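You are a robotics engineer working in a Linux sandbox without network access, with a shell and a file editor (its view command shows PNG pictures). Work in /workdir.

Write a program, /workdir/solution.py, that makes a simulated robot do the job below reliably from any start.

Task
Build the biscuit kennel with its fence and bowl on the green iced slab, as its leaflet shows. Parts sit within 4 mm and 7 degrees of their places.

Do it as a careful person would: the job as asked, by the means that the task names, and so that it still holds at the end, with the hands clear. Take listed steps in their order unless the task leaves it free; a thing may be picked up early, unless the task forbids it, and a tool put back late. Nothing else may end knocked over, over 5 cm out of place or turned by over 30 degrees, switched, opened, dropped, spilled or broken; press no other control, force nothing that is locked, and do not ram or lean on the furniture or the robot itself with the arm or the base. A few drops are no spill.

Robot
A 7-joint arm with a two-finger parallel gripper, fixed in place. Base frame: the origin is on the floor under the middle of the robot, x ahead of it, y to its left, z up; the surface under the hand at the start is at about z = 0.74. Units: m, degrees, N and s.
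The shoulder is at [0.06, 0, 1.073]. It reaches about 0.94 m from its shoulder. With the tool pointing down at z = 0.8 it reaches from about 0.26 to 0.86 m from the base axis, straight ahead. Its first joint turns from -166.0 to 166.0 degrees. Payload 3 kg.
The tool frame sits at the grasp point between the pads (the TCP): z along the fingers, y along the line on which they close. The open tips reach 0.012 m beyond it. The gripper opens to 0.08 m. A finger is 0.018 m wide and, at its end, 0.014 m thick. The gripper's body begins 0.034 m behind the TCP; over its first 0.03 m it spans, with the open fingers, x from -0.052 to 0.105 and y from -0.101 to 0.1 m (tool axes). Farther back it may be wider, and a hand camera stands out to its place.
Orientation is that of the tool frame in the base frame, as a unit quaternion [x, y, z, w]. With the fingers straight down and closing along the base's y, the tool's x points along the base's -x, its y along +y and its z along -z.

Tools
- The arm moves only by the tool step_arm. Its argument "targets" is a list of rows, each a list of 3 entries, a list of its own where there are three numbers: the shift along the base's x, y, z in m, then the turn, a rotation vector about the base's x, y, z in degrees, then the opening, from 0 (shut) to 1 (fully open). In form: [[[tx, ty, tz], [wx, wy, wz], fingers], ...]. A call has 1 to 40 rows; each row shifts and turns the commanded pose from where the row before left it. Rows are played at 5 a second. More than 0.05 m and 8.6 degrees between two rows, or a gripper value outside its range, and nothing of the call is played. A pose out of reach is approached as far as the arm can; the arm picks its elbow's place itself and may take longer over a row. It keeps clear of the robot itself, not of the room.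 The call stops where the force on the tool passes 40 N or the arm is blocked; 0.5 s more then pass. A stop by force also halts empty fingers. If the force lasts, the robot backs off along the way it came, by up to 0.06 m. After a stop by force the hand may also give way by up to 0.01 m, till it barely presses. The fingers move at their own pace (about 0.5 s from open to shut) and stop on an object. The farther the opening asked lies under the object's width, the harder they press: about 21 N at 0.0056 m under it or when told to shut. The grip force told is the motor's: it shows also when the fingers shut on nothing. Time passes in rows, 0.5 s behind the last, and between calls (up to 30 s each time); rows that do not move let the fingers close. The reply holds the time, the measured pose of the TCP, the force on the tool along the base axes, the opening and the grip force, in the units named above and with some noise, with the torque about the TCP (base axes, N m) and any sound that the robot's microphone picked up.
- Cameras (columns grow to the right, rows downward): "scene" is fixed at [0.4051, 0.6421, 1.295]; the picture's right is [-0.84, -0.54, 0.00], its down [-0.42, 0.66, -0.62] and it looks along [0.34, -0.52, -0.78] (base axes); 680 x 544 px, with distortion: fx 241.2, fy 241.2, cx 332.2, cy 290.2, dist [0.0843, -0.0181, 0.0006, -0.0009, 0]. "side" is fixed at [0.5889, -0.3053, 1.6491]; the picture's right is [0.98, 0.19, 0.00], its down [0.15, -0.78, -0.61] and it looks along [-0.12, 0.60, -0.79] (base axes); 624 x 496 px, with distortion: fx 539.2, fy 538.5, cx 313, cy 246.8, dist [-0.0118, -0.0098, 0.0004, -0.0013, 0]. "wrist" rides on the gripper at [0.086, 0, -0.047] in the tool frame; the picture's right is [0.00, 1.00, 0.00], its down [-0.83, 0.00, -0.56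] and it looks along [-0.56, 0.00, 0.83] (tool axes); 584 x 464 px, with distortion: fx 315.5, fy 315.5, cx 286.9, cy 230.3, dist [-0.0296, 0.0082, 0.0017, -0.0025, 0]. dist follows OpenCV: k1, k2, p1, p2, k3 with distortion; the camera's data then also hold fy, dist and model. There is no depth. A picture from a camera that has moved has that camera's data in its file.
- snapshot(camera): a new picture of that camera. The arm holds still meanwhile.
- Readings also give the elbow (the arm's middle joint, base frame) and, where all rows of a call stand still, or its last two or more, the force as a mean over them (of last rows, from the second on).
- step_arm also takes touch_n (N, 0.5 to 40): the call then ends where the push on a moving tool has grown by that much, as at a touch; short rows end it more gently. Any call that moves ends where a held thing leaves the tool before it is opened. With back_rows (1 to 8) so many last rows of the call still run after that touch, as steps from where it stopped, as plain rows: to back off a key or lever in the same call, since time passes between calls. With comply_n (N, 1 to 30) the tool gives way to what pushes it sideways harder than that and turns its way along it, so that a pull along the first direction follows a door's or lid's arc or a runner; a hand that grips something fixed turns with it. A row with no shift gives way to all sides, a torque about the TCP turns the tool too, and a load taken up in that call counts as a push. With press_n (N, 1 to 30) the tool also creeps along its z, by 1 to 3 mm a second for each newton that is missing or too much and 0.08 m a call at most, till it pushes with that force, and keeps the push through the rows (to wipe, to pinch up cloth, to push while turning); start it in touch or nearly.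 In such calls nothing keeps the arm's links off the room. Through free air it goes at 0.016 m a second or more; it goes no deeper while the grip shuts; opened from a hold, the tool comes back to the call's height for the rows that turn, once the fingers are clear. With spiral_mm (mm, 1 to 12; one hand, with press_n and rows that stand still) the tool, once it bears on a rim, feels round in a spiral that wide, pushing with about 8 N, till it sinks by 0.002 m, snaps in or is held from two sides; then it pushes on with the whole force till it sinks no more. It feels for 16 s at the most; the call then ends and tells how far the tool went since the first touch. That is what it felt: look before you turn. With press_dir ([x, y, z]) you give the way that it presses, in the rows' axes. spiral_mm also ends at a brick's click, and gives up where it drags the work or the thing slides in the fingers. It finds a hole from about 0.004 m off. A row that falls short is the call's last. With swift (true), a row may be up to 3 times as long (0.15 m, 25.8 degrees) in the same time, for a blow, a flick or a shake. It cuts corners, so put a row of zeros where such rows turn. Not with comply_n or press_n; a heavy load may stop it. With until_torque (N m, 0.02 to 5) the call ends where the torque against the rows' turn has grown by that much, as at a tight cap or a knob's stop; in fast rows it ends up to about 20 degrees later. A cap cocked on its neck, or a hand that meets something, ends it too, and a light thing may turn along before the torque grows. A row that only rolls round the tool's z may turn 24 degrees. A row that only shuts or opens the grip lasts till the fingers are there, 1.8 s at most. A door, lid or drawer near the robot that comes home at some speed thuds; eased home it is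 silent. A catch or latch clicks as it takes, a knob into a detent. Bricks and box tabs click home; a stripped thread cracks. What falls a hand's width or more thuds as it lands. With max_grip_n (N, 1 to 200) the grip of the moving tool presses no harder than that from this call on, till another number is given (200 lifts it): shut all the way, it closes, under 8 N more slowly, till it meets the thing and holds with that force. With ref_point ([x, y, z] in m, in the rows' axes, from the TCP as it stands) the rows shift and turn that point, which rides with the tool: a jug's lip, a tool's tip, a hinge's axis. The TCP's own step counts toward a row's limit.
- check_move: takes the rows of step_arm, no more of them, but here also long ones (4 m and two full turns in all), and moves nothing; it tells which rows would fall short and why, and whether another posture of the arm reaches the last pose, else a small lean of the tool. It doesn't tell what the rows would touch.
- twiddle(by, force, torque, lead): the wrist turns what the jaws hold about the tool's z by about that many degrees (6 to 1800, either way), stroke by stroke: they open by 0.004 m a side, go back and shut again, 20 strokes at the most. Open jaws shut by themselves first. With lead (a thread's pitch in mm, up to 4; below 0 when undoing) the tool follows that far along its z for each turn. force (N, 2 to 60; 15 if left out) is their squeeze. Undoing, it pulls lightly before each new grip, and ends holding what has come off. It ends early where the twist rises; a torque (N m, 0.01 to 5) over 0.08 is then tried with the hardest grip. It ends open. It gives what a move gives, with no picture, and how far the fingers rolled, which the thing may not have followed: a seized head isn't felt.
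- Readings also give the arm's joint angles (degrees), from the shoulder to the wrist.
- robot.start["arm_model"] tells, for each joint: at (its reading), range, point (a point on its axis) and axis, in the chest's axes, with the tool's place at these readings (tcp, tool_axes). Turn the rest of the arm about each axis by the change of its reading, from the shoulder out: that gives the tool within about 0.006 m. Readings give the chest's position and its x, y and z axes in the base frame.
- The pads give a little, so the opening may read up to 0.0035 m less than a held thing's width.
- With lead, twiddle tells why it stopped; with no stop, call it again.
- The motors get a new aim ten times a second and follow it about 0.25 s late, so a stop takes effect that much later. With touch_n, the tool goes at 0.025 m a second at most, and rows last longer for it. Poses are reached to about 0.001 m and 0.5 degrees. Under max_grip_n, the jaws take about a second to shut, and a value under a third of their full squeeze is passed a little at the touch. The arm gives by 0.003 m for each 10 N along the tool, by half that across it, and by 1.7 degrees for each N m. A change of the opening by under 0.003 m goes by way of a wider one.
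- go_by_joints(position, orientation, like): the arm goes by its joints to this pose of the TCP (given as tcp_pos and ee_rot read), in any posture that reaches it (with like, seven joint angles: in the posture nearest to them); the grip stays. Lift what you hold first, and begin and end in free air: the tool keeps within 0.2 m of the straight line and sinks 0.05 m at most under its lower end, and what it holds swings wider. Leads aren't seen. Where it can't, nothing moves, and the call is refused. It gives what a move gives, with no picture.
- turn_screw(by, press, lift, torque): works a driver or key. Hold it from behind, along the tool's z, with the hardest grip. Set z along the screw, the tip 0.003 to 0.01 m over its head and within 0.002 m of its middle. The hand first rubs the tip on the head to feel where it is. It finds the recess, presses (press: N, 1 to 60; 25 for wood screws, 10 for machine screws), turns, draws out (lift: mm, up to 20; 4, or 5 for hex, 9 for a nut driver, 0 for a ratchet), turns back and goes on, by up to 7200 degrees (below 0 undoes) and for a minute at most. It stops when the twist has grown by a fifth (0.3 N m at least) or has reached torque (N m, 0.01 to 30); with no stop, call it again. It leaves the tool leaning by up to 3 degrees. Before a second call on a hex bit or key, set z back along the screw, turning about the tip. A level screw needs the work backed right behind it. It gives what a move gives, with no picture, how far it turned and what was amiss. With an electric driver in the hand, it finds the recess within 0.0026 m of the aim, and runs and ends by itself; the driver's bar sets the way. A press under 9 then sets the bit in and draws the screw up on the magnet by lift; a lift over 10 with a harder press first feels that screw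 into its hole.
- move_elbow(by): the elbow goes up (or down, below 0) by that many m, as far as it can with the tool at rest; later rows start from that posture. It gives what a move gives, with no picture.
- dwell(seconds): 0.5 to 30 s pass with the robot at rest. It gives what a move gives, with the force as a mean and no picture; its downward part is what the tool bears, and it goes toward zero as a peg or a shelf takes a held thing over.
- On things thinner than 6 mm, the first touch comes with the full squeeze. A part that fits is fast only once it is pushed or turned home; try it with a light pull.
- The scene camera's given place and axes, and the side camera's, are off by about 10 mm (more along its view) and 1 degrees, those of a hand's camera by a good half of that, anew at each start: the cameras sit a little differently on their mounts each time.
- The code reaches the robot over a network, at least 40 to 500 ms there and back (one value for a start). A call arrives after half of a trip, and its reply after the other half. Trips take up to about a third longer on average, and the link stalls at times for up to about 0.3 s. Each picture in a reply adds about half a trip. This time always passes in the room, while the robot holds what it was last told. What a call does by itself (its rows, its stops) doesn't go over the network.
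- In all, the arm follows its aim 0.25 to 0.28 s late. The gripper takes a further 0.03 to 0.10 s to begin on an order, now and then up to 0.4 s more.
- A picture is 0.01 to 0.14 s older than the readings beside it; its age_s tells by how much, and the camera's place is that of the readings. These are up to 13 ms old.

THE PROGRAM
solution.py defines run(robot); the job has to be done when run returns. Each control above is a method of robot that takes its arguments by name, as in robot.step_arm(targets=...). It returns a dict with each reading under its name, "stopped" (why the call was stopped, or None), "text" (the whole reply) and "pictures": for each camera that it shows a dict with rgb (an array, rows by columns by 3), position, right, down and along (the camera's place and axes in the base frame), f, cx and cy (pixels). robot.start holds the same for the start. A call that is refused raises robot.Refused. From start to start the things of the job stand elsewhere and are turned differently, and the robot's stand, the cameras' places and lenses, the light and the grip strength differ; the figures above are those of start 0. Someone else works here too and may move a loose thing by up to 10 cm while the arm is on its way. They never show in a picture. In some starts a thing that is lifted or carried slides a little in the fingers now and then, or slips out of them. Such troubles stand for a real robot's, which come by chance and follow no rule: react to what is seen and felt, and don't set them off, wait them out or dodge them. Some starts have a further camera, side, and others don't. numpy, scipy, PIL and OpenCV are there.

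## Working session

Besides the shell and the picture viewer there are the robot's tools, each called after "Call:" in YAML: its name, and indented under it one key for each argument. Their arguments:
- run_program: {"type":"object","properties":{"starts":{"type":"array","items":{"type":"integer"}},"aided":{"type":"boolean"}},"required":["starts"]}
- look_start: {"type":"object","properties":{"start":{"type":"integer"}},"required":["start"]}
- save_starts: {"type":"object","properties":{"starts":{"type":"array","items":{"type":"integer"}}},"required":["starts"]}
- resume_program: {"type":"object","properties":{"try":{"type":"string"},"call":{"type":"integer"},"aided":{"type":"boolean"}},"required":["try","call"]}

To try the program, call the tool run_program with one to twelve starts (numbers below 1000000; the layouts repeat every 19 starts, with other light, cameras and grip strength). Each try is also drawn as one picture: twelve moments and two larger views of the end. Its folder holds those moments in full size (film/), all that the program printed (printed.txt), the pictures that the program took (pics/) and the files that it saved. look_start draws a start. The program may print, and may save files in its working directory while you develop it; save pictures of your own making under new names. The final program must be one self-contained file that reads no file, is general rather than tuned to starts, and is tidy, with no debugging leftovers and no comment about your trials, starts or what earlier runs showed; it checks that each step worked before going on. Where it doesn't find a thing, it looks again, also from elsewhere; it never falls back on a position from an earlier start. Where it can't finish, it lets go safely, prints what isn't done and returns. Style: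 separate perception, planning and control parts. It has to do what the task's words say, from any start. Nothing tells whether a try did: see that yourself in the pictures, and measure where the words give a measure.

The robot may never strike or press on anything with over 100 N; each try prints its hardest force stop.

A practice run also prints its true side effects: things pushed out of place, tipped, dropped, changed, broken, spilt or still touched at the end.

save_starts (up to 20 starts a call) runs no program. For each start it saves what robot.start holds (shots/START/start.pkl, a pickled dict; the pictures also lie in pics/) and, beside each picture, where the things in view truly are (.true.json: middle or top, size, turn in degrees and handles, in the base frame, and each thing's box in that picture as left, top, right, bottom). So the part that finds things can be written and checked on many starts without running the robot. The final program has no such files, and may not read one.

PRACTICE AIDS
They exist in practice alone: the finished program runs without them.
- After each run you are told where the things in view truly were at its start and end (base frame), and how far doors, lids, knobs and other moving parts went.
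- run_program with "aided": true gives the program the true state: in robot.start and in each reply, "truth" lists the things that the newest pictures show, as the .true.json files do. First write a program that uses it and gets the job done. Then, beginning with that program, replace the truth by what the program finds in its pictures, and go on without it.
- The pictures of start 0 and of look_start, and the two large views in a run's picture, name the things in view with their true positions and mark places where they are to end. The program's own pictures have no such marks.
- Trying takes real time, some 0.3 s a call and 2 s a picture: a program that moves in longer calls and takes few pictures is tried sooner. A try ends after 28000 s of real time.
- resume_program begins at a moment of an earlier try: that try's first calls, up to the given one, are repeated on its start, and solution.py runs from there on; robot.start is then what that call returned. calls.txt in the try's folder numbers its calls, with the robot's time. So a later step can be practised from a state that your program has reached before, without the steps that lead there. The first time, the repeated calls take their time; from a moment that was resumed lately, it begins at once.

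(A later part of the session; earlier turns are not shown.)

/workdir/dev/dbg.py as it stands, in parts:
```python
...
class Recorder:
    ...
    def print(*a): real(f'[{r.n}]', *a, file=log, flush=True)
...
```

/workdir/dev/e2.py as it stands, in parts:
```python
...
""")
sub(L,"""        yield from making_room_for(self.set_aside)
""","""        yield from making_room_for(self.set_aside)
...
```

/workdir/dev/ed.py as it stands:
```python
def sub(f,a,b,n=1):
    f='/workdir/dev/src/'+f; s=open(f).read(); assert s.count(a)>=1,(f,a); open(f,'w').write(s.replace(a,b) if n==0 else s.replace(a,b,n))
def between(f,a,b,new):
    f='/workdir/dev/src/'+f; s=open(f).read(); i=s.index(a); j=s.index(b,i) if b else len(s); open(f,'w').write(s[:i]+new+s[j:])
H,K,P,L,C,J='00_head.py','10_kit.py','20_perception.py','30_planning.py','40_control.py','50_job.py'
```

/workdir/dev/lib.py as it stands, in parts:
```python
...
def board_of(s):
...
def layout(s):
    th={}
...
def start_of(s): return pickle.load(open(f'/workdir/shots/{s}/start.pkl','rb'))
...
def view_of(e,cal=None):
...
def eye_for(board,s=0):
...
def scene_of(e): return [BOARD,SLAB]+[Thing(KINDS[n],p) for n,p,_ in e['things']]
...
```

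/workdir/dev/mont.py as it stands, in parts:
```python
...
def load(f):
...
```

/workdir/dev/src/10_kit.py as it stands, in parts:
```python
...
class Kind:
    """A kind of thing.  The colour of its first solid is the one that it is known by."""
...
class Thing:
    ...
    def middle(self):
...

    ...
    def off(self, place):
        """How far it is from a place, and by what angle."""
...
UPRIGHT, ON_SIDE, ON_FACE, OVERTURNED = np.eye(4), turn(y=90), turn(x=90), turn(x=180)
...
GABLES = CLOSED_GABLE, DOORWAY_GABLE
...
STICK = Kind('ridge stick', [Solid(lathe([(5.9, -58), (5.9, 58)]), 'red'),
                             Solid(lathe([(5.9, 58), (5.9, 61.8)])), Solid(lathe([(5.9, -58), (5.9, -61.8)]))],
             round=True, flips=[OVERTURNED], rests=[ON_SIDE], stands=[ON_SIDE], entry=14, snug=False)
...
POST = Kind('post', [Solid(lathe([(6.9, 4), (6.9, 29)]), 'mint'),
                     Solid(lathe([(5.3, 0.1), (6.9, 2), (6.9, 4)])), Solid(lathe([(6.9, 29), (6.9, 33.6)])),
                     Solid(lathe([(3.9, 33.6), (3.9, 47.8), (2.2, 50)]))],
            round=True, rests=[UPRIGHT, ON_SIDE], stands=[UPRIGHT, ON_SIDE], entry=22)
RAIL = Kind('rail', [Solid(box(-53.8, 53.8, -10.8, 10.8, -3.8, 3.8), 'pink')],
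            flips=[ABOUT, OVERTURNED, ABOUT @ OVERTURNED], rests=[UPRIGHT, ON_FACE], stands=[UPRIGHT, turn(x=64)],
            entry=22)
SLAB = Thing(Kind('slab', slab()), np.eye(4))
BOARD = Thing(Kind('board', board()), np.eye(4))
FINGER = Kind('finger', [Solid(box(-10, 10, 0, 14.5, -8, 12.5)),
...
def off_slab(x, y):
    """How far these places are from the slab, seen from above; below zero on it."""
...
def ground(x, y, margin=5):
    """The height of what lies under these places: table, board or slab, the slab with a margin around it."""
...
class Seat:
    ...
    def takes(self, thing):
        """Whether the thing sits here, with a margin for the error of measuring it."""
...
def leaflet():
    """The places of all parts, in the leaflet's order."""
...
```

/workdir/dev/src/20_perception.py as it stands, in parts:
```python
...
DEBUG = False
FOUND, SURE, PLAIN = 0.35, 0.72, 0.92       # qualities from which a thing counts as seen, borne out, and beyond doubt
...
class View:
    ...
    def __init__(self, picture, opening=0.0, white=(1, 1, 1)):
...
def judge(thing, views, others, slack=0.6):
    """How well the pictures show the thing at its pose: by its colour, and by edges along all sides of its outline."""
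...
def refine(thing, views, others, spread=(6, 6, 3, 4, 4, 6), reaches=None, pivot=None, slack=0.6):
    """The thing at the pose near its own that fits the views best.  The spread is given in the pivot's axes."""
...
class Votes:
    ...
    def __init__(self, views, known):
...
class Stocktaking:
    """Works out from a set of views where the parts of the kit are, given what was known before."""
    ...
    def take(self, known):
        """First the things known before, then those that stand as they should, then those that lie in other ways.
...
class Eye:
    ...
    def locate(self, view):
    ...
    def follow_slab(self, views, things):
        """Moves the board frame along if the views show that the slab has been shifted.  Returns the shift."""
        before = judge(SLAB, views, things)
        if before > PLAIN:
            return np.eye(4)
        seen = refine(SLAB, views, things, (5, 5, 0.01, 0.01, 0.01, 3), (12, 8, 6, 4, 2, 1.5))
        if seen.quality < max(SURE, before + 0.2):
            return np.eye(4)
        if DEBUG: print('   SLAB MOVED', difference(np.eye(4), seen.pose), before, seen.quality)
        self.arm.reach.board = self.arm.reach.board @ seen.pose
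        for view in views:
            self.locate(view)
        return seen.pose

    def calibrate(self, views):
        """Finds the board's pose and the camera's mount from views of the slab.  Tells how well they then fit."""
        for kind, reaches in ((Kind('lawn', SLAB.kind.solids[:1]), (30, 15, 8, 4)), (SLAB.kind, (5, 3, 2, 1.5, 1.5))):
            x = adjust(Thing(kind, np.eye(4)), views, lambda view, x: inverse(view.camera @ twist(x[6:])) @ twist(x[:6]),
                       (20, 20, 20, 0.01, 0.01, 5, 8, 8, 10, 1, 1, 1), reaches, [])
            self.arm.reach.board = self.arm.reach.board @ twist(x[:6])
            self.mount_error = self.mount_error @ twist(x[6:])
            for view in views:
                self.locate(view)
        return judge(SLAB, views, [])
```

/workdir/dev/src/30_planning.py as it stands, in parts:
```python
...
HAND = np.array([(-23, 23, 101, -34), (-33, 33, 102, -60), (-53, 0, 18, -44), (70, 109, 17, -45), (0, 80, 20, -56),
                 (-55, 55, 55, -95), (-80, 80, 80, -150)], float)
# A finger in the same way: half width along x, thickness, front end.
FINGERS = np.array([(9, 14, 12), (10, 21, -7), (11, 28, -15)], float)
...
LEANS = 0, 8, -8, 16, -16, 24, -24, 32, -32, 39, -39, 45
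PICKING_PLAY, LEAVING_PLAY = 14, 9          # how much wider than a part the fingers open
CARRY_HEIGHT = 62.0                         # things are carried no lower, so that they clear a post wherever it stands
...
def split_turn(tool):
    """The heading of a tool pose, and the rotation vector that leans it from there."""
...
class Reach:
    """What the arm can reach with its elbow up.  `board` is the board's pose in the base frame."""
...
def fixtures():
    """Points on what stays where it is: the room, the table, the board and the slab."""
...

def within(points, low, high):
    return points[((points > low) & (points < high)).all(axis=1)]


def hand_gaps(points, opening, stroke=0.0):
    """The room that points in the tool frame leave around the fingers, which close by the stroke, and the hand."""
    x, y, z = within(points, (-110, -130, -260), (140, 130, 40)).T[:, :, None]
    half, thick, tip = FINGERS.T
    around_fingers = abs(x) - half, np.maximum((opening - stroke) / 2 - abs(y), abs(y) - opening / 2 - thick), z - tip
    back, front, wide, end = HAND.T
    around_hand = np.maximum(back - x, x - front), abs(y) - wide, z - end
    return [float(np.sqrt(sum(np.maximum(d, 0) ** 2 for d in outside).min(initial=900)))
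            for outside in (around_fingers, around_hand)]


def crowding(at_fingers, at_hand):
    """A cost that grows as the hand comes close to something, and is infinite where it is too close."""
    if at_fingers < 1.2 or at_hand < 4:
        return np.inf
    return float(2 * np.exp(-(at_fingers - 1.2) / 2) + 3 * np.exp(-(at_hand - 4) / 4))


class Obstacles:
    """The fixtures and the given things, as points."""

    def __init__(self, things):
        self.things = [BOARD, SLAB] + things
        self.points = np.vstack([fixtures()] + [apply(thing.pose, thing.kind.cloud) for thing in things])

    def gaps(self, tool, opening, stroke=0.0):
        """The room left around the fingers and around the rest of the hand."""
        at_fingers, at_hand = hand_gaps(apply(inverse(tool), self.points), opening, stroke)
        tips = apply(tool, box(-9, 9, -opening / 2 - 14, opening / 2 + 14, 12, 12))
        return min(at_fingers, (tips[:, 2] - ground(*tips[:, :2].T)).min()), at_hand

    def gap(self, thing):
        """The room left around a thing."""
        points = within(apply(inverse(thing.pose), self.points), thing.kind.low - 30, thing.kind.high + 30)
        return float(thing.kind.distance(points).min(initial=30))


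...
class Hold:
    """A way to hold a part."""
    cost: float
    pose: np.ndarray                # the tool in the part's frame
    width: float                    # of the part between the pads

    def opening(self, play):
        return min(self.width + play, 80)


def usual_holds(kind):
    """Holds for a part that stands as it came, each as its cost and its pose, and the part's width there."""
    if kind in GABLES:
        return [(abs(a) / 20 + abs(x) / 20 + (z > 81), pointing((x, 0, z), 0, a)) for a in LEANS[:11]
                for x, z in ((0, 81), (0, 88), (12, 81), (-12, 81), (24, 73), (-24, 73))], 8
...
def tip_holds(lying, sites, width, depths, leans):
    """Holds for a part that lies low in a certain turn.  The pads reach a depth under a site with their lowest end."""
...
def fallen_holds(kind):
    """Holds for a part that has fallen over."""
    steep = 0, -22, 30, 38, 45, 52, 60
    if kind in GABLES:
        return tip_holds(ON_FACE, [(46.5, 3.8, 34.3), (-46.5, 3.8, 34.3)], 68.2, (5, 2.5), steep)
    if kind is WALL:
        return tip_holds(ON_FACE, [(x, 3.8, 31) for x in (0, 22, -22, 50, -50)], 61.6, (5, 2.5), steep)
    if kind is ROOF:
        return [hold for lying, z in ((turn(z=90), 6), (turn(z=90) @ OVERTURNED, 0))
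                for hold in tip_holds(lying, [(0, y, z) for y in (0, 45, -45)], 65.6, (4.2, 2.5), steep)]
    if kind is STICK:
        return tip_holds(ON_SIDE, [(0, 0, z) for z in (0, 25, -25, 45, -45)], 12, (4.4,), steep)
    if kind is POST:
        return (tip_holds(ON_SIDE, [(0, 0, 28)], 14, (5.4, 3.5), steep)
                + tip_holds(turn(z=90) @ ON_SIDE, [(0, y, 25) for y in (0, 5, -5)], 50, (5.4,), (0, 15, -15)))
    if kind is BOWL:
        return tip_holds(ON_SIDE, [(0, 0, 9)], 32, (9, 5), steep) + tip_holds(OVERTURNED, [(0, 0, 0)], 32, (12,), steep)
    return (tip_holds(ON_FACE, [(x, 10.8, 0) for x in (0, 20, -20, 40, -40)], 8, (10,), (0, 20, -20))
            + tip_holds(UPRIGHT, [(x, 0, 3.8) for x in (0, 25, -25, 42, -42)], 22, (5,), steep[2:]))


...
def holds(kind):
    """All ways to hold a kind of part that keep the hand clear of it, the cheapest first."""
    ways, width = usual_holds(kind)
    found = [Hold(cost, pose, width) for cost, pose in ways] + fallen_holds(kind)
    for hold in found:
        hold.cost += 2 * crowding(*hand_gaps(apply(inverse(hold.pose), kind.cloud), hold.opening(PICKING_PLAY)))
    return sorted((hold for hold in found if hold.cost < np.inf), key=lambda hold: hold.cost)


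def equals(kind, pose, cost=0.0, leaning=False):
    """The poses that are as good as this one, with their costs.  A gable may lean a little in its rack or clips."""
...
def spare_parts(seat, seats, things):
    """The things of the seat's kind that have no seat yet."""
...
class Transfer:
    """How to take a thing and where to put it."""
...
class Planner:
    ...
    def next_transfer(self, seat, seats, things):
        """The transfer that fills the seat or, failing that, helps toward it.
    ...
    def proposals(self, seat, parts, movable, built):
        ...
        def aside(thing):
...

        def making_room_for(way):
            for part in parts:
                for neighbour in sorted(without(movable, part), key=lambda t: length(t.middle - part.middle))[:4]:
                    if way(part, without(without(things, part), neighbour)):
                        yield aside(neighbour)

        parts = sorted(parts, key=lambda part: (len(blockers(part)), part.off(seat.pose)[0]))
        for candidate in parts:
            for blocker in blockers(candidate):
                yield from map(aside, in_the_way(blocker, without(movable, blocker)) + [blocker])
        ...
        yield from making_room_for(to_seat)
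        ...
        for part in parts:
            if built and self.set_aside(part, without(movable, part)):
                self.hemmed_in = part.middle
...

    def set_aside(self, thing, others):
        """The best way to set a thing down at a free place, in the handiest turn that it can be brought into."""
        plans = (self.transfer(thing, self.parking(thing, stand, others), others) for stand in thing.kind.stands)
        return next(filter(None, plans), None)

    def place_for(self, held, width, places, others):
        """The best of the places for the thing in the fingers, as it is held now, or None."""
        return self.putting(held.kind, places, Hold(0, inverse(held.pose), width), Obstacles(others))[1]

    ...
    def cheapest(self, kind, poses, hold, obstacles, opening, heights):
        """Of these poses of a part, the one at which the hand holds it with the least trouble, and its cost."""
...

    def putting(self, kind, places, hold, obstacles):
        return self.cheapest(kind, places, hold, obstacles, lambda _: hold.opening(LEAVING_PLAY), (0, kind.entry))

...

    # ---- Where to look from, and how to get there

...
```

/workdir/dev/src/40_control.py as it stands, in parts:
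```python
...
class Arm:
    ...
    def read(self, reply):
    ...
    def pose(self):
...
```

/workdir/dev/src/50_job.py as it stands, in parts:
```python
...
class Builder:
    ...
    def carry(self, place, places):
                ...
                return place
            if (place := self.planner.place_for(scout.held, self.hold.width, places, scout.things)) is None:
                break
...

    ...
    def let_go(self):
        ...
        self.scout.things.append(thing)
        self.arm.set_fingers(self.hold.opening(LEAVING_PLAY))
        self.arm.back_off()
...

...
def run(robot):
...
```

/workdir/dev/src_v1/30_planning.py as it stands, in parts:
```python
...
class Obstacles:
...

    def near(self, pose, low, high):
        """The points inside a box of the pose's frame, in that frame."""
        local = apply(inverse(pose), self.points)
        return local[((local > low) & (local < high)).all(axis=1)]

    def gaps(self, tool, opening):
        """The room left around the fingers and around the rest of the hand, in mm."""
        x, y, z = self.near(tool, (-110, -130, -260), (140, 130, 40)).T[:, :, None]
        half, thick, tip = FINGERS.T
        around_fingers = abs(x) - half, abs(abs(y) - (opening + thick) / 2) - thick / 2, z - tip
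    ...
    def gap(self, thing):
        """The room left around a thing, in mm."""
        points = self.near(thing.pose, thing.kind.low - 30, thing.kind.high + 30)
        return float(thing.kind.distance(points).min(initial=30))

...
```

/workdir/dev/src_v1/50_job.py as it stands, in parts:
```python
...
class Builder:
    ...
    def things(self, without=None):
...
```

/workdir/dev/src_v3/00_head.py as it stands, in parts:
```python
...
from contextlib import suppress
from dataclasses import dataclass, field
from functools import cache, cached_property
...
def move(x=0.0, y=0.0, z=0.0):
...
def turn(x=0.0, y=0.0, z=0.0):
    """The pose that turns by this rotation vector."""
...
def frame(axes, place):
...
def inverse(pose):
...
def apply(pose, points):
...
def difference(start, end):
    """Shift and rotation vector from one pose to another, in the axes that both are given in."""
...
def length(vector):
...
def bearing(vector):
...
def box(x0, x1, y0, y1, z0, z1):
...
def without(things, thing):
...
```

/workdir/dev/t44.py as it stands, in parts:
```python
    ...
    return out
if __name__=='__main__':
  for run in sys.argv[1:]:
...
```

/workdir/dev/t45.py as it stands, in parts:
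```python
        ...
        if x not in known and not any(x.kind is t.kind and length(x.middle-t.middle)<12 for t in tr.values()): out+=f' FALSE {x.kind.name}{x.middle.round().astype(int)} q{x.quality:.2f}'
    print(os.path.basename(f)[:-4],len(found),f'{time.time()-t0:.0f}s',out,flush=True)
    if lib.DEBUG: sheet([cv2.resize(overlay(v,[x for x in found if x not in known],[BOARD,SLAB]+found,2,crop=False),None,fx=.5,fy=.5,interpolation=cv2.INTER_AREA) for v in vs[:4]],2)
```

```bash
cd /workdir/dev; sed -i 's/if built and self.set_aside(part, without(movable, part)):/if built and part.quality > 0.6 and self.set_aside(part, without(movable, part)):/' src/30_planning.py; cut -c1-230 t45_before.txt; (python t45.py $(ls cases/*.pkl | head -20) > t45_a.txt 2>&1 & python t45.py $(ls cases/*.pkl | tail -n +21) > t45_b.txt 2>&1; wait); echo; cat t45_a.txt t45_b.txt | sed 's/ [0-9]*s / /' > t45_after.txt; sed 's/ [0-9]*s / /' t45_before.txt | diff - t45_after.txt | grep '^>' | cut -c1-230
```

```text
013_start63_0215 14 4s  bowl[209  -4   9]t0: d0.6 t0 q1.05
013_start63_0436 14 10s  post[113  36  43]t0: d0.7 t0 q1.45 post[ 83 186  -2]t90: d1.3 t90 q1.19
015_start80_0227 14 4s  bowl[ 167 -124    9]t0: d1.2 t0 q1.36
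015_start80_0350 14 10s  post[-277   89   25]t0: d0.4 t0 q0.90
015_start81_0129 13 17s  side wall[-249  -89   31]t0: d0.4 t0 q0.94
015_start81_0248 14 5s  roof[310  86  12]t0: d0.6 t0 q1.31
015_start81_0294 14 21s  ridge stick[182  -1  15]t99: d1.1 t81 q0.94
015_start81_0337 14 3s  bowl[ -81 -154    9]t0: d1.4 t0 q1.20
015_start81_0432 14 8s  post[ 179 -127   25]t0: d0.8 t0 q0.84
015_start81_0473 14 9s  post[88 29 25]t90: d0.8 t90 q1.27
015_start82_0127 14 8s  side wall[-249  -90   30]t0: d0.7 t0 q0.88
015_start82_0173 13 22s  roof[-86  60 107]t35: MISS
015_start82_0391 13 66s  closed gable[-36 100  66]t0: MISS doorway gable[-37  20  66]t0: d0.5 t0 q0.53 side wall[ 3 59 47]t0: MISS side wall[-77  60  47]t0: MISS roof[-73  61 105]t35: MISS FALSE side wall[-90  61  49] q0.50 FALSE 
015_start82_0420 13 52s  closed gable[-36 100  66]t0: MISS side wall[ 3 59 47]t0: MISS side wall[-77  60  47]t0: MISS roof[-73  61 105]t35: d1.3 t35 q0.68 FALSE closed gable[-337 -221   41] q0.52
015_start82_0521 14 41s  closed gable[-37 112  65]t15: d11.7 t0 q1.00 doorway gable[-186   19   48]t16: d6.5 t0 q0.50 side wall[-142  -20   42]t13: d1.3 t13 q0.82 side wall[-143   61   42]t13: MISS roof[-172  121   20]t8: d1.0 t8 
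015_start82_0538 13 35s  closed gable[-37 112  65]t15: d0.9 t15 q0.79 doorway gable[-186   19   48]t16: MISS side wall[-143   61   42]t13: MISS FALSE doorway gable[-222  -22   49] q0.56
015_start82_0735 14 17s 
015_start82_0881 14 18s 
015_start82_1023 14 18s 
015_start83_0110 13 17s  side wall[-221  -17   31]t0: d0.5 t0 q1.00
015_start83_0208 14 22s  side wall[-163   -8   31]t0: d0.4 t0 q0.87
015_start83_0345 14 3s  roof[384  49  12]t0: d1.1 t0 q1.27
015_start83_0443 14 14s  post[ 79 -79  25]t0: d1.3 t0 q0.93
015_start83_0521 14 10s  post[-240 -139   25]t0: d1.0 t0 q0.72
015_start83_0572 14 3s  post[111 115  43]t0: d1.2 t0 q0.96
015_start83_0595 14 4s  rail[270 -79  11]t0: d0.6 t0 q1.24
015_start84_0092 13 13s  doorway gable[-50  20  68]t0: d0.5 t0 q1.02
015_start84_0286 14 8s  bowl[56 46 31]t17: d1.2 t18 q0.91
015_start84_0445 14 2s  rail[ 272 -135   11]t0: d1.1 t0 q1.30
015_start85_0064 14 3s  closed gable[-270  115   50]t0: d0.2 t0 q1.00
015_start85_0187 13 15s  roof[-86  63 108]t35: MISS
015_start85_0371 13 15s  roof[-85  65 107]t35: MISS roof[195  82  12]t0: d7.9 t0 q1.00
015_start85_0530 13 27s  roof[-84  68 106]t35: MISS
015_start85_0665 13 24s  side wall[-90  59  46]t0: d4.4 t0 q0.50 roof[-86  69 104]t35: MISS
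015_start85_0793 14 23s  roof[-85  71 104]t35: MISS roof[-177   61   12]t0: d0.7 t0 q1.10 FALSE roof[-32  56  30] q0.39
015_start86_0109 13 9s  side wall[-269  -35   31]t0: d0.6 t0 q1.10
015_start86_0277 14 16s  ridge stick[37 31 31]t97: d0.6 t83 q1.62
015_start87_0085 14 17s  doorway gable[-50  20  68]t0: d0.5 t0 q1.12
015_start87_0110 13 18s  side wall[-16  55 100]t55: d0.6 t55 q1.01

> 015_start81_0294 14  ridge stick[182  -1  15]t99: d1.3 t81 q0.95
> 015_start82_0173 14  roof[-86  60 107]t35: d0.8 t35 q0.84
> 015_start82_0391 14  closed gable[-36 100  66]t0: MISS doorway gable[-37  20  66]t0: MISS side wall[ 3 59 47]t0: MISS side wall[-77  60  47]t0: MISS roof[-73  61 105]t35: d1.5 t35 q0.69 FALSE side wall[-90  61  49] q0.50 FALSE d
> 015_start82_0420 13  closed gable[-36 100  66]t0: MISS side wall[ 3 59 47]t0: MISS side wall[-77  60  47]t0: MISS roof[-73  61 105]t35: d1.3 t35 q0.69 FALSE closed gable[-337 -221   41] q0.52
> 015_start82_0521 14  closed gable[-37 112  65]t15: d11.7 t0 q1.00 doorway gable[-186   19   48]t16: d6.5 t0 q0.50 side wall[-142  -20   42]t13: d1.3 t13 q0.79 side wall[-143   61   42]t13: MISS roof[-172  121   20]t8: d1.0 t8 q0
> 015_start85_0187 14  roof[-86  63 108]t35: d0.5 t35 q1.05
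> 015_start85_0371 14  roof[-85  65 107]t35: d0.4 t35 q1.03 roof[195  82  12]t0: d7.9 t0 q1.00
> 015_start85_0530 14  roof[-84  68 106]t35: d1.0 t35 q1.05
> 015_start85_0665 14  side wall[-90  59  46]t0: d4.4 t0 q0.50 roof[-86  69 104]t35: d1.0 t35 q1.01
> 015_start85_0793 14  roof[-85  71 104]t35: d1.0 t35 q1.01 roof[-177   61   12]t0: d0.7 t0 q1.10
```

```bash
cd /workdir/dev; cat > e3.py <<'E'
from ed import *
sub(P,"""        seen = refine(SLAB, views, things, (5, 5, 0.01, 0.01, 0.01, 3), (12, 8, 6, 4, 2, 1.5))
        if seen.quality""","""        for wide in (1, 3):
            spread, reaches = (5 * wide, 5 * wide, 0.01, 0.01, 0.01, 3), (12 * wide, 8 * wide, 6 * wide, 8, 4, 2, 1.5)
            seen = refine(SLAB, views, things, spread, reaches)
            if seen.quality > 0.5:
                break
        if seen.quality""")
E
python e3.py; cat > t51.py <<'E'
from lib import *
import lib
lib.DEBUG=1
for f in ('015_start82_0391','015_start82_0420','015_start85_0665','015_start86_0277'):
    c=pickle.load(open(f'cases/{f}.pkl','rb')); known=scene_of(c[0])[2:]
    for sh in ((0,0,0),(12,-15,3),(-25,10,-5)):
      for sel in (slice(0,4),slice(0,1),slice(2,3)):
        b=c[0]['board']@move(sh[0],sh[1])@turn(z=sh[2]); eye=eye_for(b,int(f[9:11])); eye.mount_error=c[0]['mount_error']
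        vs=[eye.locate(view_of(e,c[0])) for e in c[sel]]; t0=time.time(); q0=judge(SLAB,vs,known); lib.DEBUG=0
        s=eye.follow_slab(vs,known); print(f,sh,len(vs),'%.2f'%q0,'->',difference(c[0]['board'],eye.arm.reach.board)[[0,1,5]].round(1),'%.2f'%judge(SLAB,vs,known),'%.1fs'%(time.time()-t0))
E
python t51.py
cat > t50.py <<'E'
from lib import *
import lib
# planner on made-up drops
def sim(s,k,thing_at,verbose=False):
    R=Reach(start_of(s)); R.board=board_of(s); P=Planner(R); loose=layout(s); seats=leaflet(); things=list(loose)
    for seat in seats[:k+1]:
        c=sorted([t for t in things if t.kind is seat.kind and not any(q.takes(t) for q in seats)],key=lambda t:t.off(seat.pose)[0])
        if not c: return None
        things.remove(c[0]); src=c[0]
        if seat is not seats[k]: things.append(Thing(seat.kind,seat.pose))
    t=thing_at(src,seats[k],things)
    if t is None: return None
    things.append(t); moves=[]; at=t.middle.round(); up=t.pose[2,:3].round(1); t0=time.time()
    last=max(i for i,q in enumerate(seats) if q.kind is t.kind)
    for n in range(30):
        empty=[q for q in seats if not any(map(q.takes,things))]
        if not empty or seats.index(empty[0])>last: break
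        if not spare_parts(empty[0],seats,things): break
        pl=P.next_transfer(empty[0],seats,things)
        if pl is None: moves.append('NONE'); break
        pl.thing.pose=move(z=-pl.seat.drop if pl.seat else 0)@pl.place
        if pl.seat: pl.thing.pose=pl.seat.pose
        moves.append(('*' if pl.thing is t else '')+pl.thing.kind.name.split()[-1]+('>S' if pl.seat else '>p')+f'{pl.cost:.0f}')
    else: moves.append('LOOP')
    print(s,seats[k].name,at,up,'h%.0f'%bearing(t.pose[:3,2] if t.kind.round else t.pose[:3,0]),' '.join(moves),f'{time.time()-t0:.0f}s',flush=True)
def lying(kind,rest,x,y,h):
    p=move(x,y,0)@turn(z=h)@rest@move(*-kind.middle); c=apply(p,kind.corners); g=ground(*c[:,:2].T,0)
    return Thing(kind,move(z=g.max()-c[:,2].min())@p),g.min()==g.max()
def random_drop(rng,onslab):
    def f(src,seat,things):
        ob=Obstacles(things)
        for _ in range(300):
            u=rng.uniform(0.2,1.1); xy=src.middle[:2]*(1-u)+seat.pose[:2,3]*u+rng.normal(size=2)*45
            if onslab and off_slab(*xy)>40: continue
            rests=seat.kind.rests[1:] or seat.kind.rests
            t,flat=lying(seat.kind,rests[rng.integers(len(rests))],*xy,rng.uniform(0,360))
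            if flat and xy[1]>-190 and ob.gap(Thing(t.kind,move(z=2.5)@t.pose))>1: return t
    return f
if __name__=='__main__':
    if sys.argv[1]=='x':
        sim(81%19,11,lambda *a:lying(POST,ON_SIDE,88,29,30)[0])
        sim(81%19,11,lambda *a:lying(POST,ON_SIDE,75,20,120)[0])
        sim(86%19,6,lambda *a:lying(STICK,ON_SIDE,24,50,90)[0])
        c=pickle.load(open('cases/015_start86_0277.pkl','rb')); f=Stocktaking([view_of(e,c[0]) for e in c],leaflet()).take(scene_of(c[0])[2:])
        sim(86%19,6,lambda *a:[t for t in f if t.kind is STICK][0])
    else:
        rng=np.random.default_rng(int(sys.argv[1]))
        for i in range(int(sys.argv[2])): sim(int(rng.integers(19)),int(rng.integers(14)),random_drop(rng,True))
E
timeout 500 python t50.py x
```

```text
015_start82_0391 (0, 0, 0) 4 0.19 -> [0. 0. 0.] 0.19 1.1s
015_start82_0391 (0, 0, 0) 1 0.00 -> [0. 0. 0.] 0.00 0.2s
015_start82_0391 (0, 0, 0) 1 0.20 -> [0. 0. 0.] 0.20 0.5s
015_start82_0391 (12, -15, 3) 4 0.10 -> [ -2.1 -19.1   3. ] 0.10 1.0s
015_start82_0391 (12, -15, 3) 1 0.02 -> [ -2.1 -19.1   3. ] 0.02 0.3s
015_start82_0391 (12, -15, 3) 1 0.12 -> [ -2.1 -19.1   3. ] 0.12 0.5s
015_start82_0391 (-25, 10, -5) 4 0.05 -> [-10.6  24.7  -5. ] 0.05 1.9s
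015_start82_0391 (-25, 10, -5) 1 0.00 -> [-10.6  24.7  -5. ] 0.00 0.3s
015_start82_0391 (-25, 10, -5) 1 0.03 -> [-10.6  24.7  -5. ] 0.03 0.5s
015_start82_0420 (0, 0, 0) 4 0.15 -> [0. 0. 0.] 0.15 2.2s
015_start82_0420 (0, 0, 0) 1 0.14 -> [0. 0. 0.] 0.14 0.5s
015_start82_0420 (0, 0, 0) 1 0.17 -> [0. 0. 0.] 0.17 0.6s
015_start82_0420 (12, -15, 3) 4 0.05 -> [ -2.1 -19.1   3. ] 0.05 2.6s
015_start82_0420 (12, -15, 3) 1 0.01 -> [ -2.1 -19.1   3. ] 0.01 0.6s
015_start82_0420 (12, -15, 3) 1 0.06 -> [ -2.1 -19.1   3. ] 0.06 0.8s
015_start82_0420 (-25, 10, -5) 4 0.02 -> [-10.6  24.7  -5. ] 0.02 3.2s
015_start82_0420 (-25, 10, -5) 1 0.00 -> [-10.6  24.7  -5. ] 0.00 0.8s
015_start82_0420 (-25, 10, -5) 1 0.02 -> [-10.6  24.7  -5. ] 0.02 0.8s
015_start85_0665 (0, 0, 0) 4 0.49 -> [0. 0. 0.] 0.49 1.2s
015_start85_0665 (0, 0, 0) 1 0.30 -> [0. 0. 0.] 0.30 0.6s
015_start85_0665 (0, 0, 0) 1 0.47 -> [0. 0. 0.] 0.47 0.3s
015_start85_0665 (12, -15, 3) 4 0.14 -> [ -2.3 -19.1   3. ] 0.14 2.0s
015_start85_0665 (12, -15, 3) 1 0.04 -> [ -2.3 -19.1   3. ] 0.04 0.5s
015_start85_0665 (12, -15, 3) 1 0.15 -> [ -2.3 -19.1   3. ] 0.15 0.6s
015_start85_0665 (-25, 10, -5) 4 0.10 -> [-10.4  24.8  -5. ] 0.10 2.0s
015_start85_0665 (-25, 10, -5) 1 0.00 -> [-10.4  24.8  -5. ] 0.00 0.3s
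015_start85_0665 (-25, 10, -5) 1 0.08 -> [-10.4  24.8  -5. ] 0.08 0.6s
015_start86_0277 (0, 0, 0) 4 0.77 -> [0. 0. 0.] 0.77 1.5s
015_start86_0277 (0, 0, 0) 1 0.38 -> [0. 0. 0.] 0.38 0.3s
015_start86_0277 (0, 0, 0) 1 0.85 -> [0. 0. 0.] 0.85 0.4s
015_start86_0277 (12, -15, 3) 4 0.01 -> [ -2.1 -19.1   3. ] 0.01 1.6s
015_start86_0277 (12, -15, 3) 1 0.00 -> [ -2.1 -19.1   3. ] 0.00 0.6s
015_start86_0277 (12, -15, 3) 1 0.02 -> [-0.1 -0.6  0.4] 0.81 0.9s
015_start86_0277 (-25, 10, -5) 4 0.05 -> [-10.6  24.7  -5. ] 0.05 2.3s
015_start86_0277 (-25, 10, -5) 1 0.00 -> [-10.6  24.7  -5. ] 0.00 0.5s
015_start86_0277 (-25, 10, -5) 1 0.05 -> [-10.6  24.7  -5. ] 0.05 0.9s
5 post 4 [88. 29. 25.] [-1.  0.  0.] h30 NONE 99s
5 post 4 [75. 20. 25.] [-1.  0.  0.] h120 NONE 98s
10 ridge stick [24. 50. 24.] [-1.  0.  0.] h90 NONE 267s
```

```bash
cd /workdir/dev; cat > t52.py <<'E'
import sys; from t50 import *
s=5;R=Reach(start_of(s)); R.board=board_of(s); P=Planner(R); seats=leaflet()
things=[Thing(q.kind,q.pose) for q in seats[:11]]+[t for t in layout(s) if t.kind is RAIL]
t=lying(POST,ON_SIDE,75,20,120)[0]; print(R.shoulder)
import cProfile,pstats
for n in (11,10,9,8,7,0):
    t0=time.time(); pl=P.set_aside(t,things[:n]+things[11:]); print(n,pl and (round(pl.cost,1),pl.hold.width),time.time()-t0)
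t0=time.time(); pl=P.set_aside(things[10],without(things,things[10])+[t]); print(pl and pl.cost,time.time()-t0)
cProfile.run('P.set_aside(t,things)','p.out'); pstats.Stats('p.out').sort_stats('cumtime').print_stats(14)
print({k.name:len(holds(k)) for k in KINDS.values()})
E
timeout 550 python t52.py | cut -c1-170
```

```text
[-155.57 -657.69  323.9 ]
11 None 14.038896083831787
10 None 12.436486005783081
9 None 10.902870655059814
8 None 12.139796018600464
7 None 13.414591789245605
0 None 6.972472906112671
2.94976009743018 3.9851255416870117
Tue Dec 22 02:25:38 2026    p.out

         782865 function calls (777529 primitive calls) in 13.288 seconds

   Ordered by: cumulative time
   List reduced from 132 to 14 due to restriction <14>

   ncalls  tottime  percall  cumtime  percall filename:lineno(function)
        1    0.000    0.000   13.288   13.288 {built-in method builtins.exec}
        1    0.000    0.000   13.288   13.288 <string>:1(<module>)
        1    0.000    0.000   13.288   13.288 /workdir/dev/src/30_planning.py:297(set_aside)
        1    0.000    0.000   13.288   13.288 {built-in method builtins.next}
        3    0.001    0.000   13.288    4.429 /workdir/dev/src/30_planning.py:299(<genexpr>)
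        2    0.256    0.128    8.658    4.329 /workdir/dev/src/30_planning.py:315(parking)
     3042    0.089    0.000    7.178    0.002 /workdir/dev/src/30_planning.py:124(gap)
        2    0.002    0.001    4.629    2.315 /workdir/dev/src/30_planning.py:368(transfer)
      188    0.044    0.000    4.623    0.025 /workdir/dev/src/30_planning.py:345(cheapest)
     3436    2.343    0.001    4.546    0.001 /workdir/dev/src/30_planning.py:89(within)
      394    0.043    0.000    3.396    0.009 /workdir/dev/src/30_planning.py:118(gaps)
      394    1.255    0.003    2.829    0.007 /workdir/dev/src/30_planning.py:93(hand_gaps)
    14572    2.770    0.000    2.781    0.000 /workdir/dev/src/00_head.py:54(apply)
    34785    2.608    0.000    2.608    0.000 {method 'reduce' of 'numpy.ufunc' objects}


{'closed gable': 102, 'doorway gable': 102, 'side wall': 163, 'roof': 320, 'ridge stick': 183, 'bowl': 84, 'post': 94, 'rail': 252}
```

```bash
cd /workdir/dev; cat > e4.py <<'E'
from ed import *
between(L,"def within(","def hand_gaps",'''def within(points, low, high):
    for axis in (2, 0, 1):
        points = points[(points[:, axis] > low[axis]) & (points[:, axis] < high[axis])]
    return points


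''')
sub(L,"within(points, (-110, -130, -260), (140, 130, 40)).T[:, :, None]","within(points, *AROUND_HAND).T[:, :, None]")
sub(L,"# A finger in the same way","AROUND_HAND = (-100, -125, -260), (130, 125, 32)\n# A finger in the same way")
sub(L,'''    def gaps(self, tool, opening, stroke=0.0):
        """The room left around the fingers and around the rest of the hand."""
        at_fingers, at_hand = hand_gaps(apply(inverse(tool), self.points), opening, stroke)
''','''    def near(self, pose, low, high):
        """The points within a box that is given in the frame of a pose, in that frame."""
        corners = apply(pose, box(*np.c_[low, high].ravel()))
        return within(apply(inverse(pose), within(self.points, corners.min(axis=0), corners.max(axis=0))), low, high)

    def gaps(self, tool, opening, stroke=0.0):
        """The room left around the fingers and around the rest of the hand."""
        at_fingers, at_hand = hand_gaps(self.near(tool, *AROUND_HAND), opening, stroke)
''')
sub(L,"within(points, *AROUND_HAND).T[:, :, None]","points.T[:, :, None]")
sub(L,"within(apply(inverse(thing.pose), self.points), thing.kind.low - 30, thing.kind.high + 30)","self.near(thing.pose, thing.kind.low - 30, thing.kind.high + 30)")
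sub(L,"PICKING_PLAY, LEAVING_PLAY = 14, 9          # how much wider than a part the fingers open",
      "WIDE_PLAY, TIGHT_PLAY = 14, 6               # how much wider than a part the fingers open to take it\nLEAVING_PLAY = 9                            # and to let it go")
sub(L,"""    width: float                    # of the part between the pads

    def opening(self, play):
        return min(self.width + play, 80)
""","""    width: float                    # of the part between the pads
    play: float = WIDE_PLAY

    def opening(self, extra=0.0):
        return min(self.width + self.play + extra, 80)

    @property
    def leaving(self):
        return min(self.width + min(self.play, LEAVING_PLAY), 80)
""")
sub(L,"""hold.opening(PICKING_PLAY)))
    return sorted""","""hold.opening()))
    found += [Hold(hold.cost + 4, hold.pose, hold.width, TIGHT_PLAY) for hold in found]
    return sorted""")
sub(L,"lambda _: hold.opening(LEAVING_PLAY)","lambda _: hold.leaving")
sub(J,"self.hold.opening(LEAVING_PLAY)","self.hold.leaving")
sub(L,"tip_holds(ON_SIDE, [(0, 0, 28)], 14, (5.4, 3.5), steep)","tip_holds(ON_SIDE, [(0, 0, z) for z in (28, 20, 12, 6)], 14, (5.4, 3.5), steep)")
between(L,"    def putting(self","    # ---- Where to look",'''    def taking(self, thing, hold, obstacles):
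        """The best way to get a hold on a thing: its cost, the tool in the thing's frame and the opening."""
        def opening(tool):
            off_centre = (inverse(tool) @ thing.pose @ np.r_[0, 0, hold.pose[2, 3], 1])[1]
            return hold.opening(2 * abs(off_centre) if thing.kind in GABLES else 0)

        stands = equals(thing.kind, thing.pose, leaning=True)
        cost, stand = self.cheapest(thing.kind, stands, hold, obstacles, opening, (0, 20))
        if stand is None:
            return np.inf, None, None
        return cost, inverse(thing.pose) @ stand @ hold.pose, opening(stand @ hold.pose)

    def putting(self, kind, places, hold, obstacles):
        return self.cheapest(kind, places, hold, obstacles, lambda _: hold.leaving, (0, kind.entry))

    def can_take(self, thing, others):
        obstacles = Obstacles(others)
        return any(self.taking(thing, hold, obstacles)[0] < np.inf for hold in holds(thing.kind))

    def transfer(self, thing, places, others, seat=None):
        """The best way to bring a thing to one of the places, or None."""
        obstacles, best = Obstacles(others), None
        for hold in holds(thing.kind):
            limit = best.cost if best else np.inf
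            if hold.cost >= limit:
                break
            taking, pick, opening = self.taking(thing, hold, obstacles)
            if hold.cost + taking < limit:
                putting, place = self.putting(thing.kind, places, hold, obstacles)
                if hold.cost + taking + putting < limit:
                    best = Transfer(hold.cost + taking + putting, thing, hold, pick, opening, place, places, seat)
        return best

''')
sub(L,"""for stand in thing.kind.stands)
        return next(filter(None, plans), None)""","""for stand in thing.kind.stands)
        return next(filter(None, plans), None) if self.can_take(thing, others) else None""")
sub(L,"making_room_for(self.set_aside)","making_room_for(self.can_take)")
sub(L,"and self.set_aside(part, without(movable, part)):","and self.can_take(part, without(movable, part)):")
sub(L,"""    def place_for(self, held, width, places, others):""","""    def place_for(self, held, hold, places, others):""")
sub(L,"Hold(0, inverse(held.pose), width)","replace(hold, pose=inverse(held.pose))")
sub(L,"Hold(hold.cost + 4, hold.pose, hold.width, TIGHT_PLAY)","replace(hold, cost=hold.cost + 4, play=TIGHT_PLAY)")
sub(H,"import dataclass, field","import dataclass, field, replace")
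sub(J,"self.hold.width, places","self.hold, places",0)
between(P,"        for wide in (1, 3):","        if DEBUG: print('   SLAB MOVED'",'''        seen = refine(SLAB, views, things, (5, 5, 0.01, 0.01, 0.01, 3), (12, 8, 6, 4, 2, 1.5))
        if seen.quality < FOUND:
            rough = refine(Thing(BARE_SLAB, np.eye(4)), views, [], (20, 20, 0.01, 0.01, 0.01, 5), (40, 25, 15, 8, 4))
            things = [Thing(t.kind, rough.pose @ t.pose) if off_slab(*t.middle[:2]) < 0 else t for t in things]
            seen = refine(Thing(SLAB.kind, rough.pose), views, things, (5, 5, 0.01, 0.01, 0.01, 3), (8, 6, 4, 2, 1.5))
        if seen.quality < max(0.6, before + 0.2):
            return np.eye(4)
''')
sub(P,"Kind('lawn', SLAB.kind.solids[:1])","BARE_SLAB")
sub(K,"BOARD = Thing(","BARE_SLAB = Kind('slab', SLAB.kind.solids[:1])\nBOARD = Thing(")
E
python e4.py; python lint.py; python t51.py | awk '{print}' | cut -c1-100 & timeout 500 python t50.py x; wait
```

```text
undefined x top
unused ['sys', '__post_init__', '__getattr__']
attrs? ['print_exc', 'move_elbow', 'extract_stack', 'flush', 'as_rotvec', 'snapshot', 'equations', 'step_arm', 'process_time', 'as_matrix']
015_start82_0391 (0, 0, 0) 4 0.19 -> [ 8.2 -9.9  0.2] 0.73 0.9s
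015_start82_0391 (0, 0, 0) 1 0.00 -> [0. 0. 0.] 0.00 0.2s
015_start82_0391 (0, 0, 0) 1 0.20 -> [  9.7 -11.7   0. ] 0.68 0.4s
015_start82_0391 (12, -15, 3) 4 0.10 -> [  8.  -10.2   0.3] 0.71 0.7s
015_start82_0391 (12, -15, 3) 1 0.02 -> [ -2.1 -19.1   3. ] 0.02 0.2s
015_start82_0391 (12, -15, 3) 1 0.12 -> [  9.7 -11.8   0.1] 0.69 0.3s
015_start82_0391 (-25, 10, -5) 4 0.05 -> [-10.6  24.7  -5. ] 0.05 1.5s
015_start82_0391 (-25, 10, -5) 1 0.00 -> [-10.6  24.7  -5. ] 0.00 0.2s
015_start82_0391 (-25, 10, -5) 1 0.03 -> [-10.6  24.7  -5. ] 0.03 0.4s
015_start82_0420 (0, 0, 0) 4 0.15 -> [0. 0. 0.] 0.15 1.5s
015_start82_0420 (0, 0, 0) 1 0.14 -> [0. 0. 0.] 0.14 0.7s
015_start82_0420 (0, 0, 0) 1 0.17 -> [ 7.8 -9.8  0.3] 0.68 0.7s
015_start82_0420 (12, -15, 3) 4 0.05 -> [ -2.1 -19.1   3. ] 0.05 1.4s
015_start82_0420 (12, -15, 3) 1 0.01 -> [ -2.1 -19.1   3. ] 0.01 0.7s
015_start82_0420 (12, -15, 3) 1 0.06 -> [ 7.9 -9.8  0.3] 0.68 0.8s
015_start82_0420 (-25, 10, -5) 4 0.02 -> [-10.6  24.7  -5. ] 0.02 2.9s
015_start82_0420 (-25, 10, -5) 1 0.00 -> [-10.6  24.7  -5. ] 0.00 0.7s
015_start82_0420 (-25, 10, -5) 1 0.02 -> [-10.6  24.7  -5. ] 0.02 0.8s
015_start85_0665 (0, 0, 0) 4 0.49 -> [0. 0. 0.] 0.49 1.2s
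015_start85_0665 (0, 0, 0) 1 0.30 -> [0. 0. 0.] 0.30 0.4s
015_start85_0665 (0, 0, 0) 1 0.47 -> [0. 0. 0.] 0.47 0.3s
015_start85_0665 (12, -15, 3) 4 0.14 -> [ -2.3 -19.1   3. ] 0.14 1.2s
015_start85_0665 (12, -15, 3) 1 0.04 -> [ -2.3 -19.1   3. ] 0.04 0.5s
015_start85_0665 (12, -15, 3) 1 0.15 -> [ -2.3 -19.1   3. ] 0.15 0.4s
015_start85_0665 (-25, 10, -5) 4 0.10 -> [-10.4  24.8  -5. ] 0.10 2.1s
015_start85_0665 (-25, 10, -5) 1 0.00 -> [-10.4  24.8  -5. ] 0.00 0.3s
015_start85_0665 (-25, 10, -5) 1 0.08 -> [-10.4  24.8  -5. ] 0.08 0.5s
015_start86_0277 (0, 0, 0) 4 0.77 -> [0. 0. 0.] 0.77 1.5s
015_start86_0277 (0, 0, 0) 1 0.38 -> [0. 0. 0.] 0.38 0.3s
015_start86_0277 (0, 0, 0) 1 0.85 -> [0. 0. 0.] 0.85 0.4s
015_start86_0277 (12, -15, 3) 4 0.01 -> [-0.2 -0.7  0.3] 0.75 1.4s
015_start86_0277 (12, -15, 3) 1 0.00 -> [ -2.1 -19.1   3. ] 0.00 0.6s
015_start86_0277 (12, -15, 3) 1 0.02 -> [ 0.1 -0.1  0.2] 0.84 0.7s
015_start86_0277 (-25, 10, -5) 4 0.05 -> [-0.1 -0.5  0.2] 0.76 2.6s
015_start86_0277 (-25, 10, -5) 1 0.00 -> [-10.6  24.7  -5. ] 0.00 0.6s
015_start86_0277 (-25, 10, -5) 1 0.05 -> [-10.6  24.7  -5. ] 0.05 0.7s
5 post 4 [88. 29. 25.] [-1.  0.  0.] h0 post>p3 post>p3 *post>p10 post>S3 post>S3 *post>S11 303s
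```

```bash
cd /workdir/dev; cat > t52.py <<'E'
import sys; from t50 import *
s=5;R=Reach(start_of(s)); R.board=board_of(s); P=Planner(R); seats=leaflet()
things=[Thing(q.kind,q.pose) for q in seats[:11]]+[t for t in layout(s) if t.kind is RAIL]
t=lying(POST,ON_SIDE,88,29,30)[0]; holds(POST)
import cProfile,pstats
cProfile.run('pl=P.next_transfer(seats[11],seats,things+[t])','p.out'); pstats.Stats('p.out').sort_stats('tottime').print_stats(14)
print(len(holds(POST)))
E
timeout 550 python t52.py | cut -c1-170
```

```text
Tue Dec 22 02:35:54 2026    p.out

         7017070 function calls (6950630 primitive calls) in 64.964 seconds

   Ordered by: internal time
   List reduced from 202 to 14 due to restriction <14>

   ncalls  tottime  percall  cumtime  percall filename:lineno(function)
    13322   23.215    0.002   23.215    0.002 /workdir/dev/src/30_planning.py:91(within)
     6427   12.086    0.002   19.310    0.003 /workdir/dev/src/30_planning.py:97(hand_gaps)
    51416    5.135    0.000    5.135    0.000 /workdir/dev/src/30_planning.py:104(<genexpr>)
    77135    3.379    0.000    3.433    0.000 /workdir/dev/src/00_head.py:54(apply)
    50162    2.705    0.000    9.382    0.000 /workdir/dev/src/30_planning.py:53(posture)
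    13088    1.270    0.000    6.405    0.000 {built-in method builtins.sum}
    72891    1.046    0.000    1.546    0.000 /workdir/dev/src/00_head.py:47(inverse)
   108526    0.945    0.000    0.945    0.000 {Rodrigues}
   136931    0.938    0.000    0.938    0.000 {method 'reduce' of 'numpy.ufunc' objects}
   108526    0.658    0.000    2.223    0.000 /workdir/dev/src/00_head.py:34(turn)
     2242    0.493    0.000    2.709    0.001 /workdir/dev/src/30_planning.py:227(equals)


356
```

```bash
cd /workdir/dev; cat > e5.py <<'E'
from ed import *
between(L,"def within(","def crowding",'''def within(points, low, high):
    x, y, z = points.T
    inside = (x > low[0]) & (x < high[0]) & (y > low[1]) & (y < high[1]) & (z > low[2]) & (z < high[2])
    return points.compress(inside, axis=0)


def nearest(*outside):
    """The least distance of points from boxes, given how far outside they are along each axis."""
    return float(np.sqrt(sum(np.maximum(d, 0) ** 2 for d in outside).min(initial=400)))


def finger_gap(points, opening, stroke=0.0):
    """The room that points in the tool frame leave around the fingers, which close by the stroke."""
    (x, y, z), (half, thick, tip) = points.T, FINGERS.T[:, :, None]
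    return nearest(abs(x) - half, np.maximum((opening - stroke) / 2 - abs(y), abs(y) - opening / 2 - thick), z - tip)


def hand_gap(points):
    (x, y, z), (back, front, wide, end) = points.T, HAND.T[:, :, None]
    return nearest(np.maximum(back - x, x - front), abs(y) - wide, z - end)


''')
sub(L,"AROUND_HAND = (-100, -125, -260), (130, 125, 32)\n","")
between(L,"        at_fingers, at_hand = hand_gaps(self.near","    def gap(self",'''        tips = apply(tool, box(-9, 9, -opening / 2 - 14, opening / 2 + 14, 12, 12))
        points = self.near(tool, (-31, -opening / 2 - 48, -60), (31, opening / 2 + 48, 32))
        at_fingers = min(finger_gap(points, opening, stroke), (tips[:, 2] - ground(*tips[:, :2].T)).min())
        return at_fingers, hand_gap(self.near(tool, (-100, -122, -260), (129, 122, -14))) if at_fingers > 1 else 0

''')
sub(L,"""        hold.cost += 2 * crowding(*hand_gaps(apply(inverse(hold.pose), kind.cloud), hold.opening()))""",
"""        points = apply(inverse(hold.pose), kind.cloud)
        hold.cost += 2 * crowding(finger_gap(points, hold.opening()), hand_gap(points))""")
sub(L,"""        self.points = np.vstack([fixtures()] + [apply(thing.pose, thing.kind.cloud) for thing in things])
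""","""        points = np.vstack([fixtures()] + [apply(thing.pose, thing.kind.cloud) for thing in things])
        self.points = points[points[:, 2] > lowest]
        self.points = self.points[self.points[:, 0].argsort()]
""")
sub(L,"def __init__(self, things):\n        self.things = [BOARD","def __init__(self, things, lowest=-np.inf):\n        self.things = [BOARD")
sub(L,'"""The fixtures and the given things, as points."""','"""The fixtures and the given things, as points in the order of their x."""')
sub(L,"""        return within(apply(inverse(pose), within(self.points, corners.min(axis=0), corners.max(axis=0))), low, high)
""","""        first, last = self.xs.searchsorted((corners[:, 0].min(), corners[:, 0].max()))
        points = within(self.points[first:last], corners.min(axis=0), corners.max(axis=0))
        return within(apply(inverse(pose), points), low, high)
""")
sub(L,"""        self.points = points[points[:, 2] > lowest]
        self.points = self.points[self.points[:, 0].argsort()]
""","""        points = points[points[:, 2] > lowest]
        self.points, self.xs = points[points[:, 0].argsort()], np.sort(points[:, 0])
""")
sub(L,"""Obstacles(others)
        obstacles.points = obstacles.points[obstacles.points[:, 2] > 1]
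""","""Obstacles(others, lowest=1)
""")
between(L,"        def making_room_for(way):","        parts = sorted(parts",'''        def making_room_for(way):
            for part in parts:
                neighbours = [other for other in without(movable, part) if length(other.middle - part.middle) < 200]
                if neighbours and way(part, built):
                    for neighbour in sorted(neighbours, key=lambda other: length(other.middle - part.middle))[:4]:
                        if way(part, without(without(things, part), neighbour)):
                            yield aside(neighbour)

''')
E
python e5.py; python lint.py;  timeout 550 python t52.py | cut -c1-170 | head -16; timeout 500 python t50.py x
```

```text
undefined x top
unused ['sys', '__post_init__', '__getattr__']
attrs? ['as_rotvec', 'process_time', 'snapshot', 'step_arm', 'as_matrix', 'move_elbow', 'equations', 'extract_stack', 'flush', 'print_exc']
Tue Dec 22 02:36:27 2026    p.out

         2991520 function calls (2965404 primitive calls) in 13.166 seconds

   Ordered by: internal time
   List reduced from 209 to 14 due to restriction <14>

   ncalls  tottime  percall  cumtime  percall filename:lineno(function)
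    19919    1.486    0.000    5.108    0.000 /workdir/dev/src/30_planning.py:52(posture)
    35929    0.813    0.000    0.835    0.000 /workdir/dev/src/00_head.py:54(apply)
     6468    0.810    0.000    1.085    0.000 /workdir/dev/src/30_planning.py:90(within)
    31283    0.578    0.000    0.849    0.000 /workdir/dev/src/00_head.py:47(inverse)
    40030    0.446    0.000    0.446    0.000 {Rodrigues}
5 post 4 [88. 29. 25.] [-1.  0.  0.] h0 post>p3 post>p3 *post>p10 post>S3 post>S3 *post>S12 48s
5 post 4 [75. 20. 25.] [-1.  0.  0.] h-90 post>p3 post>p3 *post>p19 post>S3 post>S3 *post>p6 *post>p6 *post>p6 *post>p6 *post>p6 *post>p6 *post>p6 *post>p6 *post>p6 *post>p6 *post>p6 *post>p6 *post>p6 *post>p6 *post>p6 *post>p6 *post>p6 *post>p6 *post>p6 *post>p6 *post>p6 *post>p6 *post>p6 *post>p6 *post>p6 LOOP 306s
10 ridge stick [24. 50. 24.] [-1.  0.  0.] h90 roof>p7 roof>p8 wall>p3 wall>p3 gable>p3 *stick>p15 gable>S1 wall>S1 wall>S1 roof>S4 roof>S6 *stick>S3 67s
10 ridge stick [37. 32. 31.] [-1.   0.   0.1] h90 roof>p7 *stick>p13 roof>S4 *stick>S6 41s
```

```bash
cd /workdir/dev; python - <<'E'
s=open('t50.py').read()
s=s.replace("        moves.append(('*'","        if os.environ.get('V'): print('    ',pl.thing.kind.name,pl.thing.middle.round(),pl.thing.pose[:3,2].round(1),[(round(split_turn(T)[0]),round(length(split_turn(T)[1]))) for T in (pl.place@pl.hold.pose,)],pl.hold.width,flush=True)\n        moves.append(('*'")
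s=s.replace("range(30)","range(int(os.environ.get('N',24)))")
open('t50.py','w').write(s)
E
cat > t53.py <<'E'
from t50 import *
sim(5,11,lambda *a:lying(POST,ON_SIDE,75,20,120)[0])
E
V=1 N=9 python t53.py
```

```text
     post [180.  20.  25.] [0. 0. 1.] [(75, 0)] 14
     post [120. -80.  25.] [0. 0. 1.] [(90, 0)] 14
     post [-160.  -80.    7.] [ 0.9 -0.5  0. ] [(150, 38)] 14
     post [112. -13.  43.] [0. 0. 1.] [(120, 0)] 14
     post [112.  35.  43.] [0. 0. 1.] [(135, 0)] 14
     post [-160. -120.    7.] [-0. -1.  0.] [(0, 0)] 50
     post [-180.  -80.    7.] [-0. -1.  0.] [(180, 0)] 50
     post [-180. -120.    7.] [-0. -1.  0.] [(180, 0)] 50
     post [-180.  -80.    7.] [-0. -1.  0.] [(180, 0)] 50
5 post 4 [75. 20. 25.] [-1.  0.  0.] h-90 post>p3 post>p3 *post>p19 post>S3 post>S3 *post>p6 *post>p6 *post>p6 *post>p6 LOOP 93s
```

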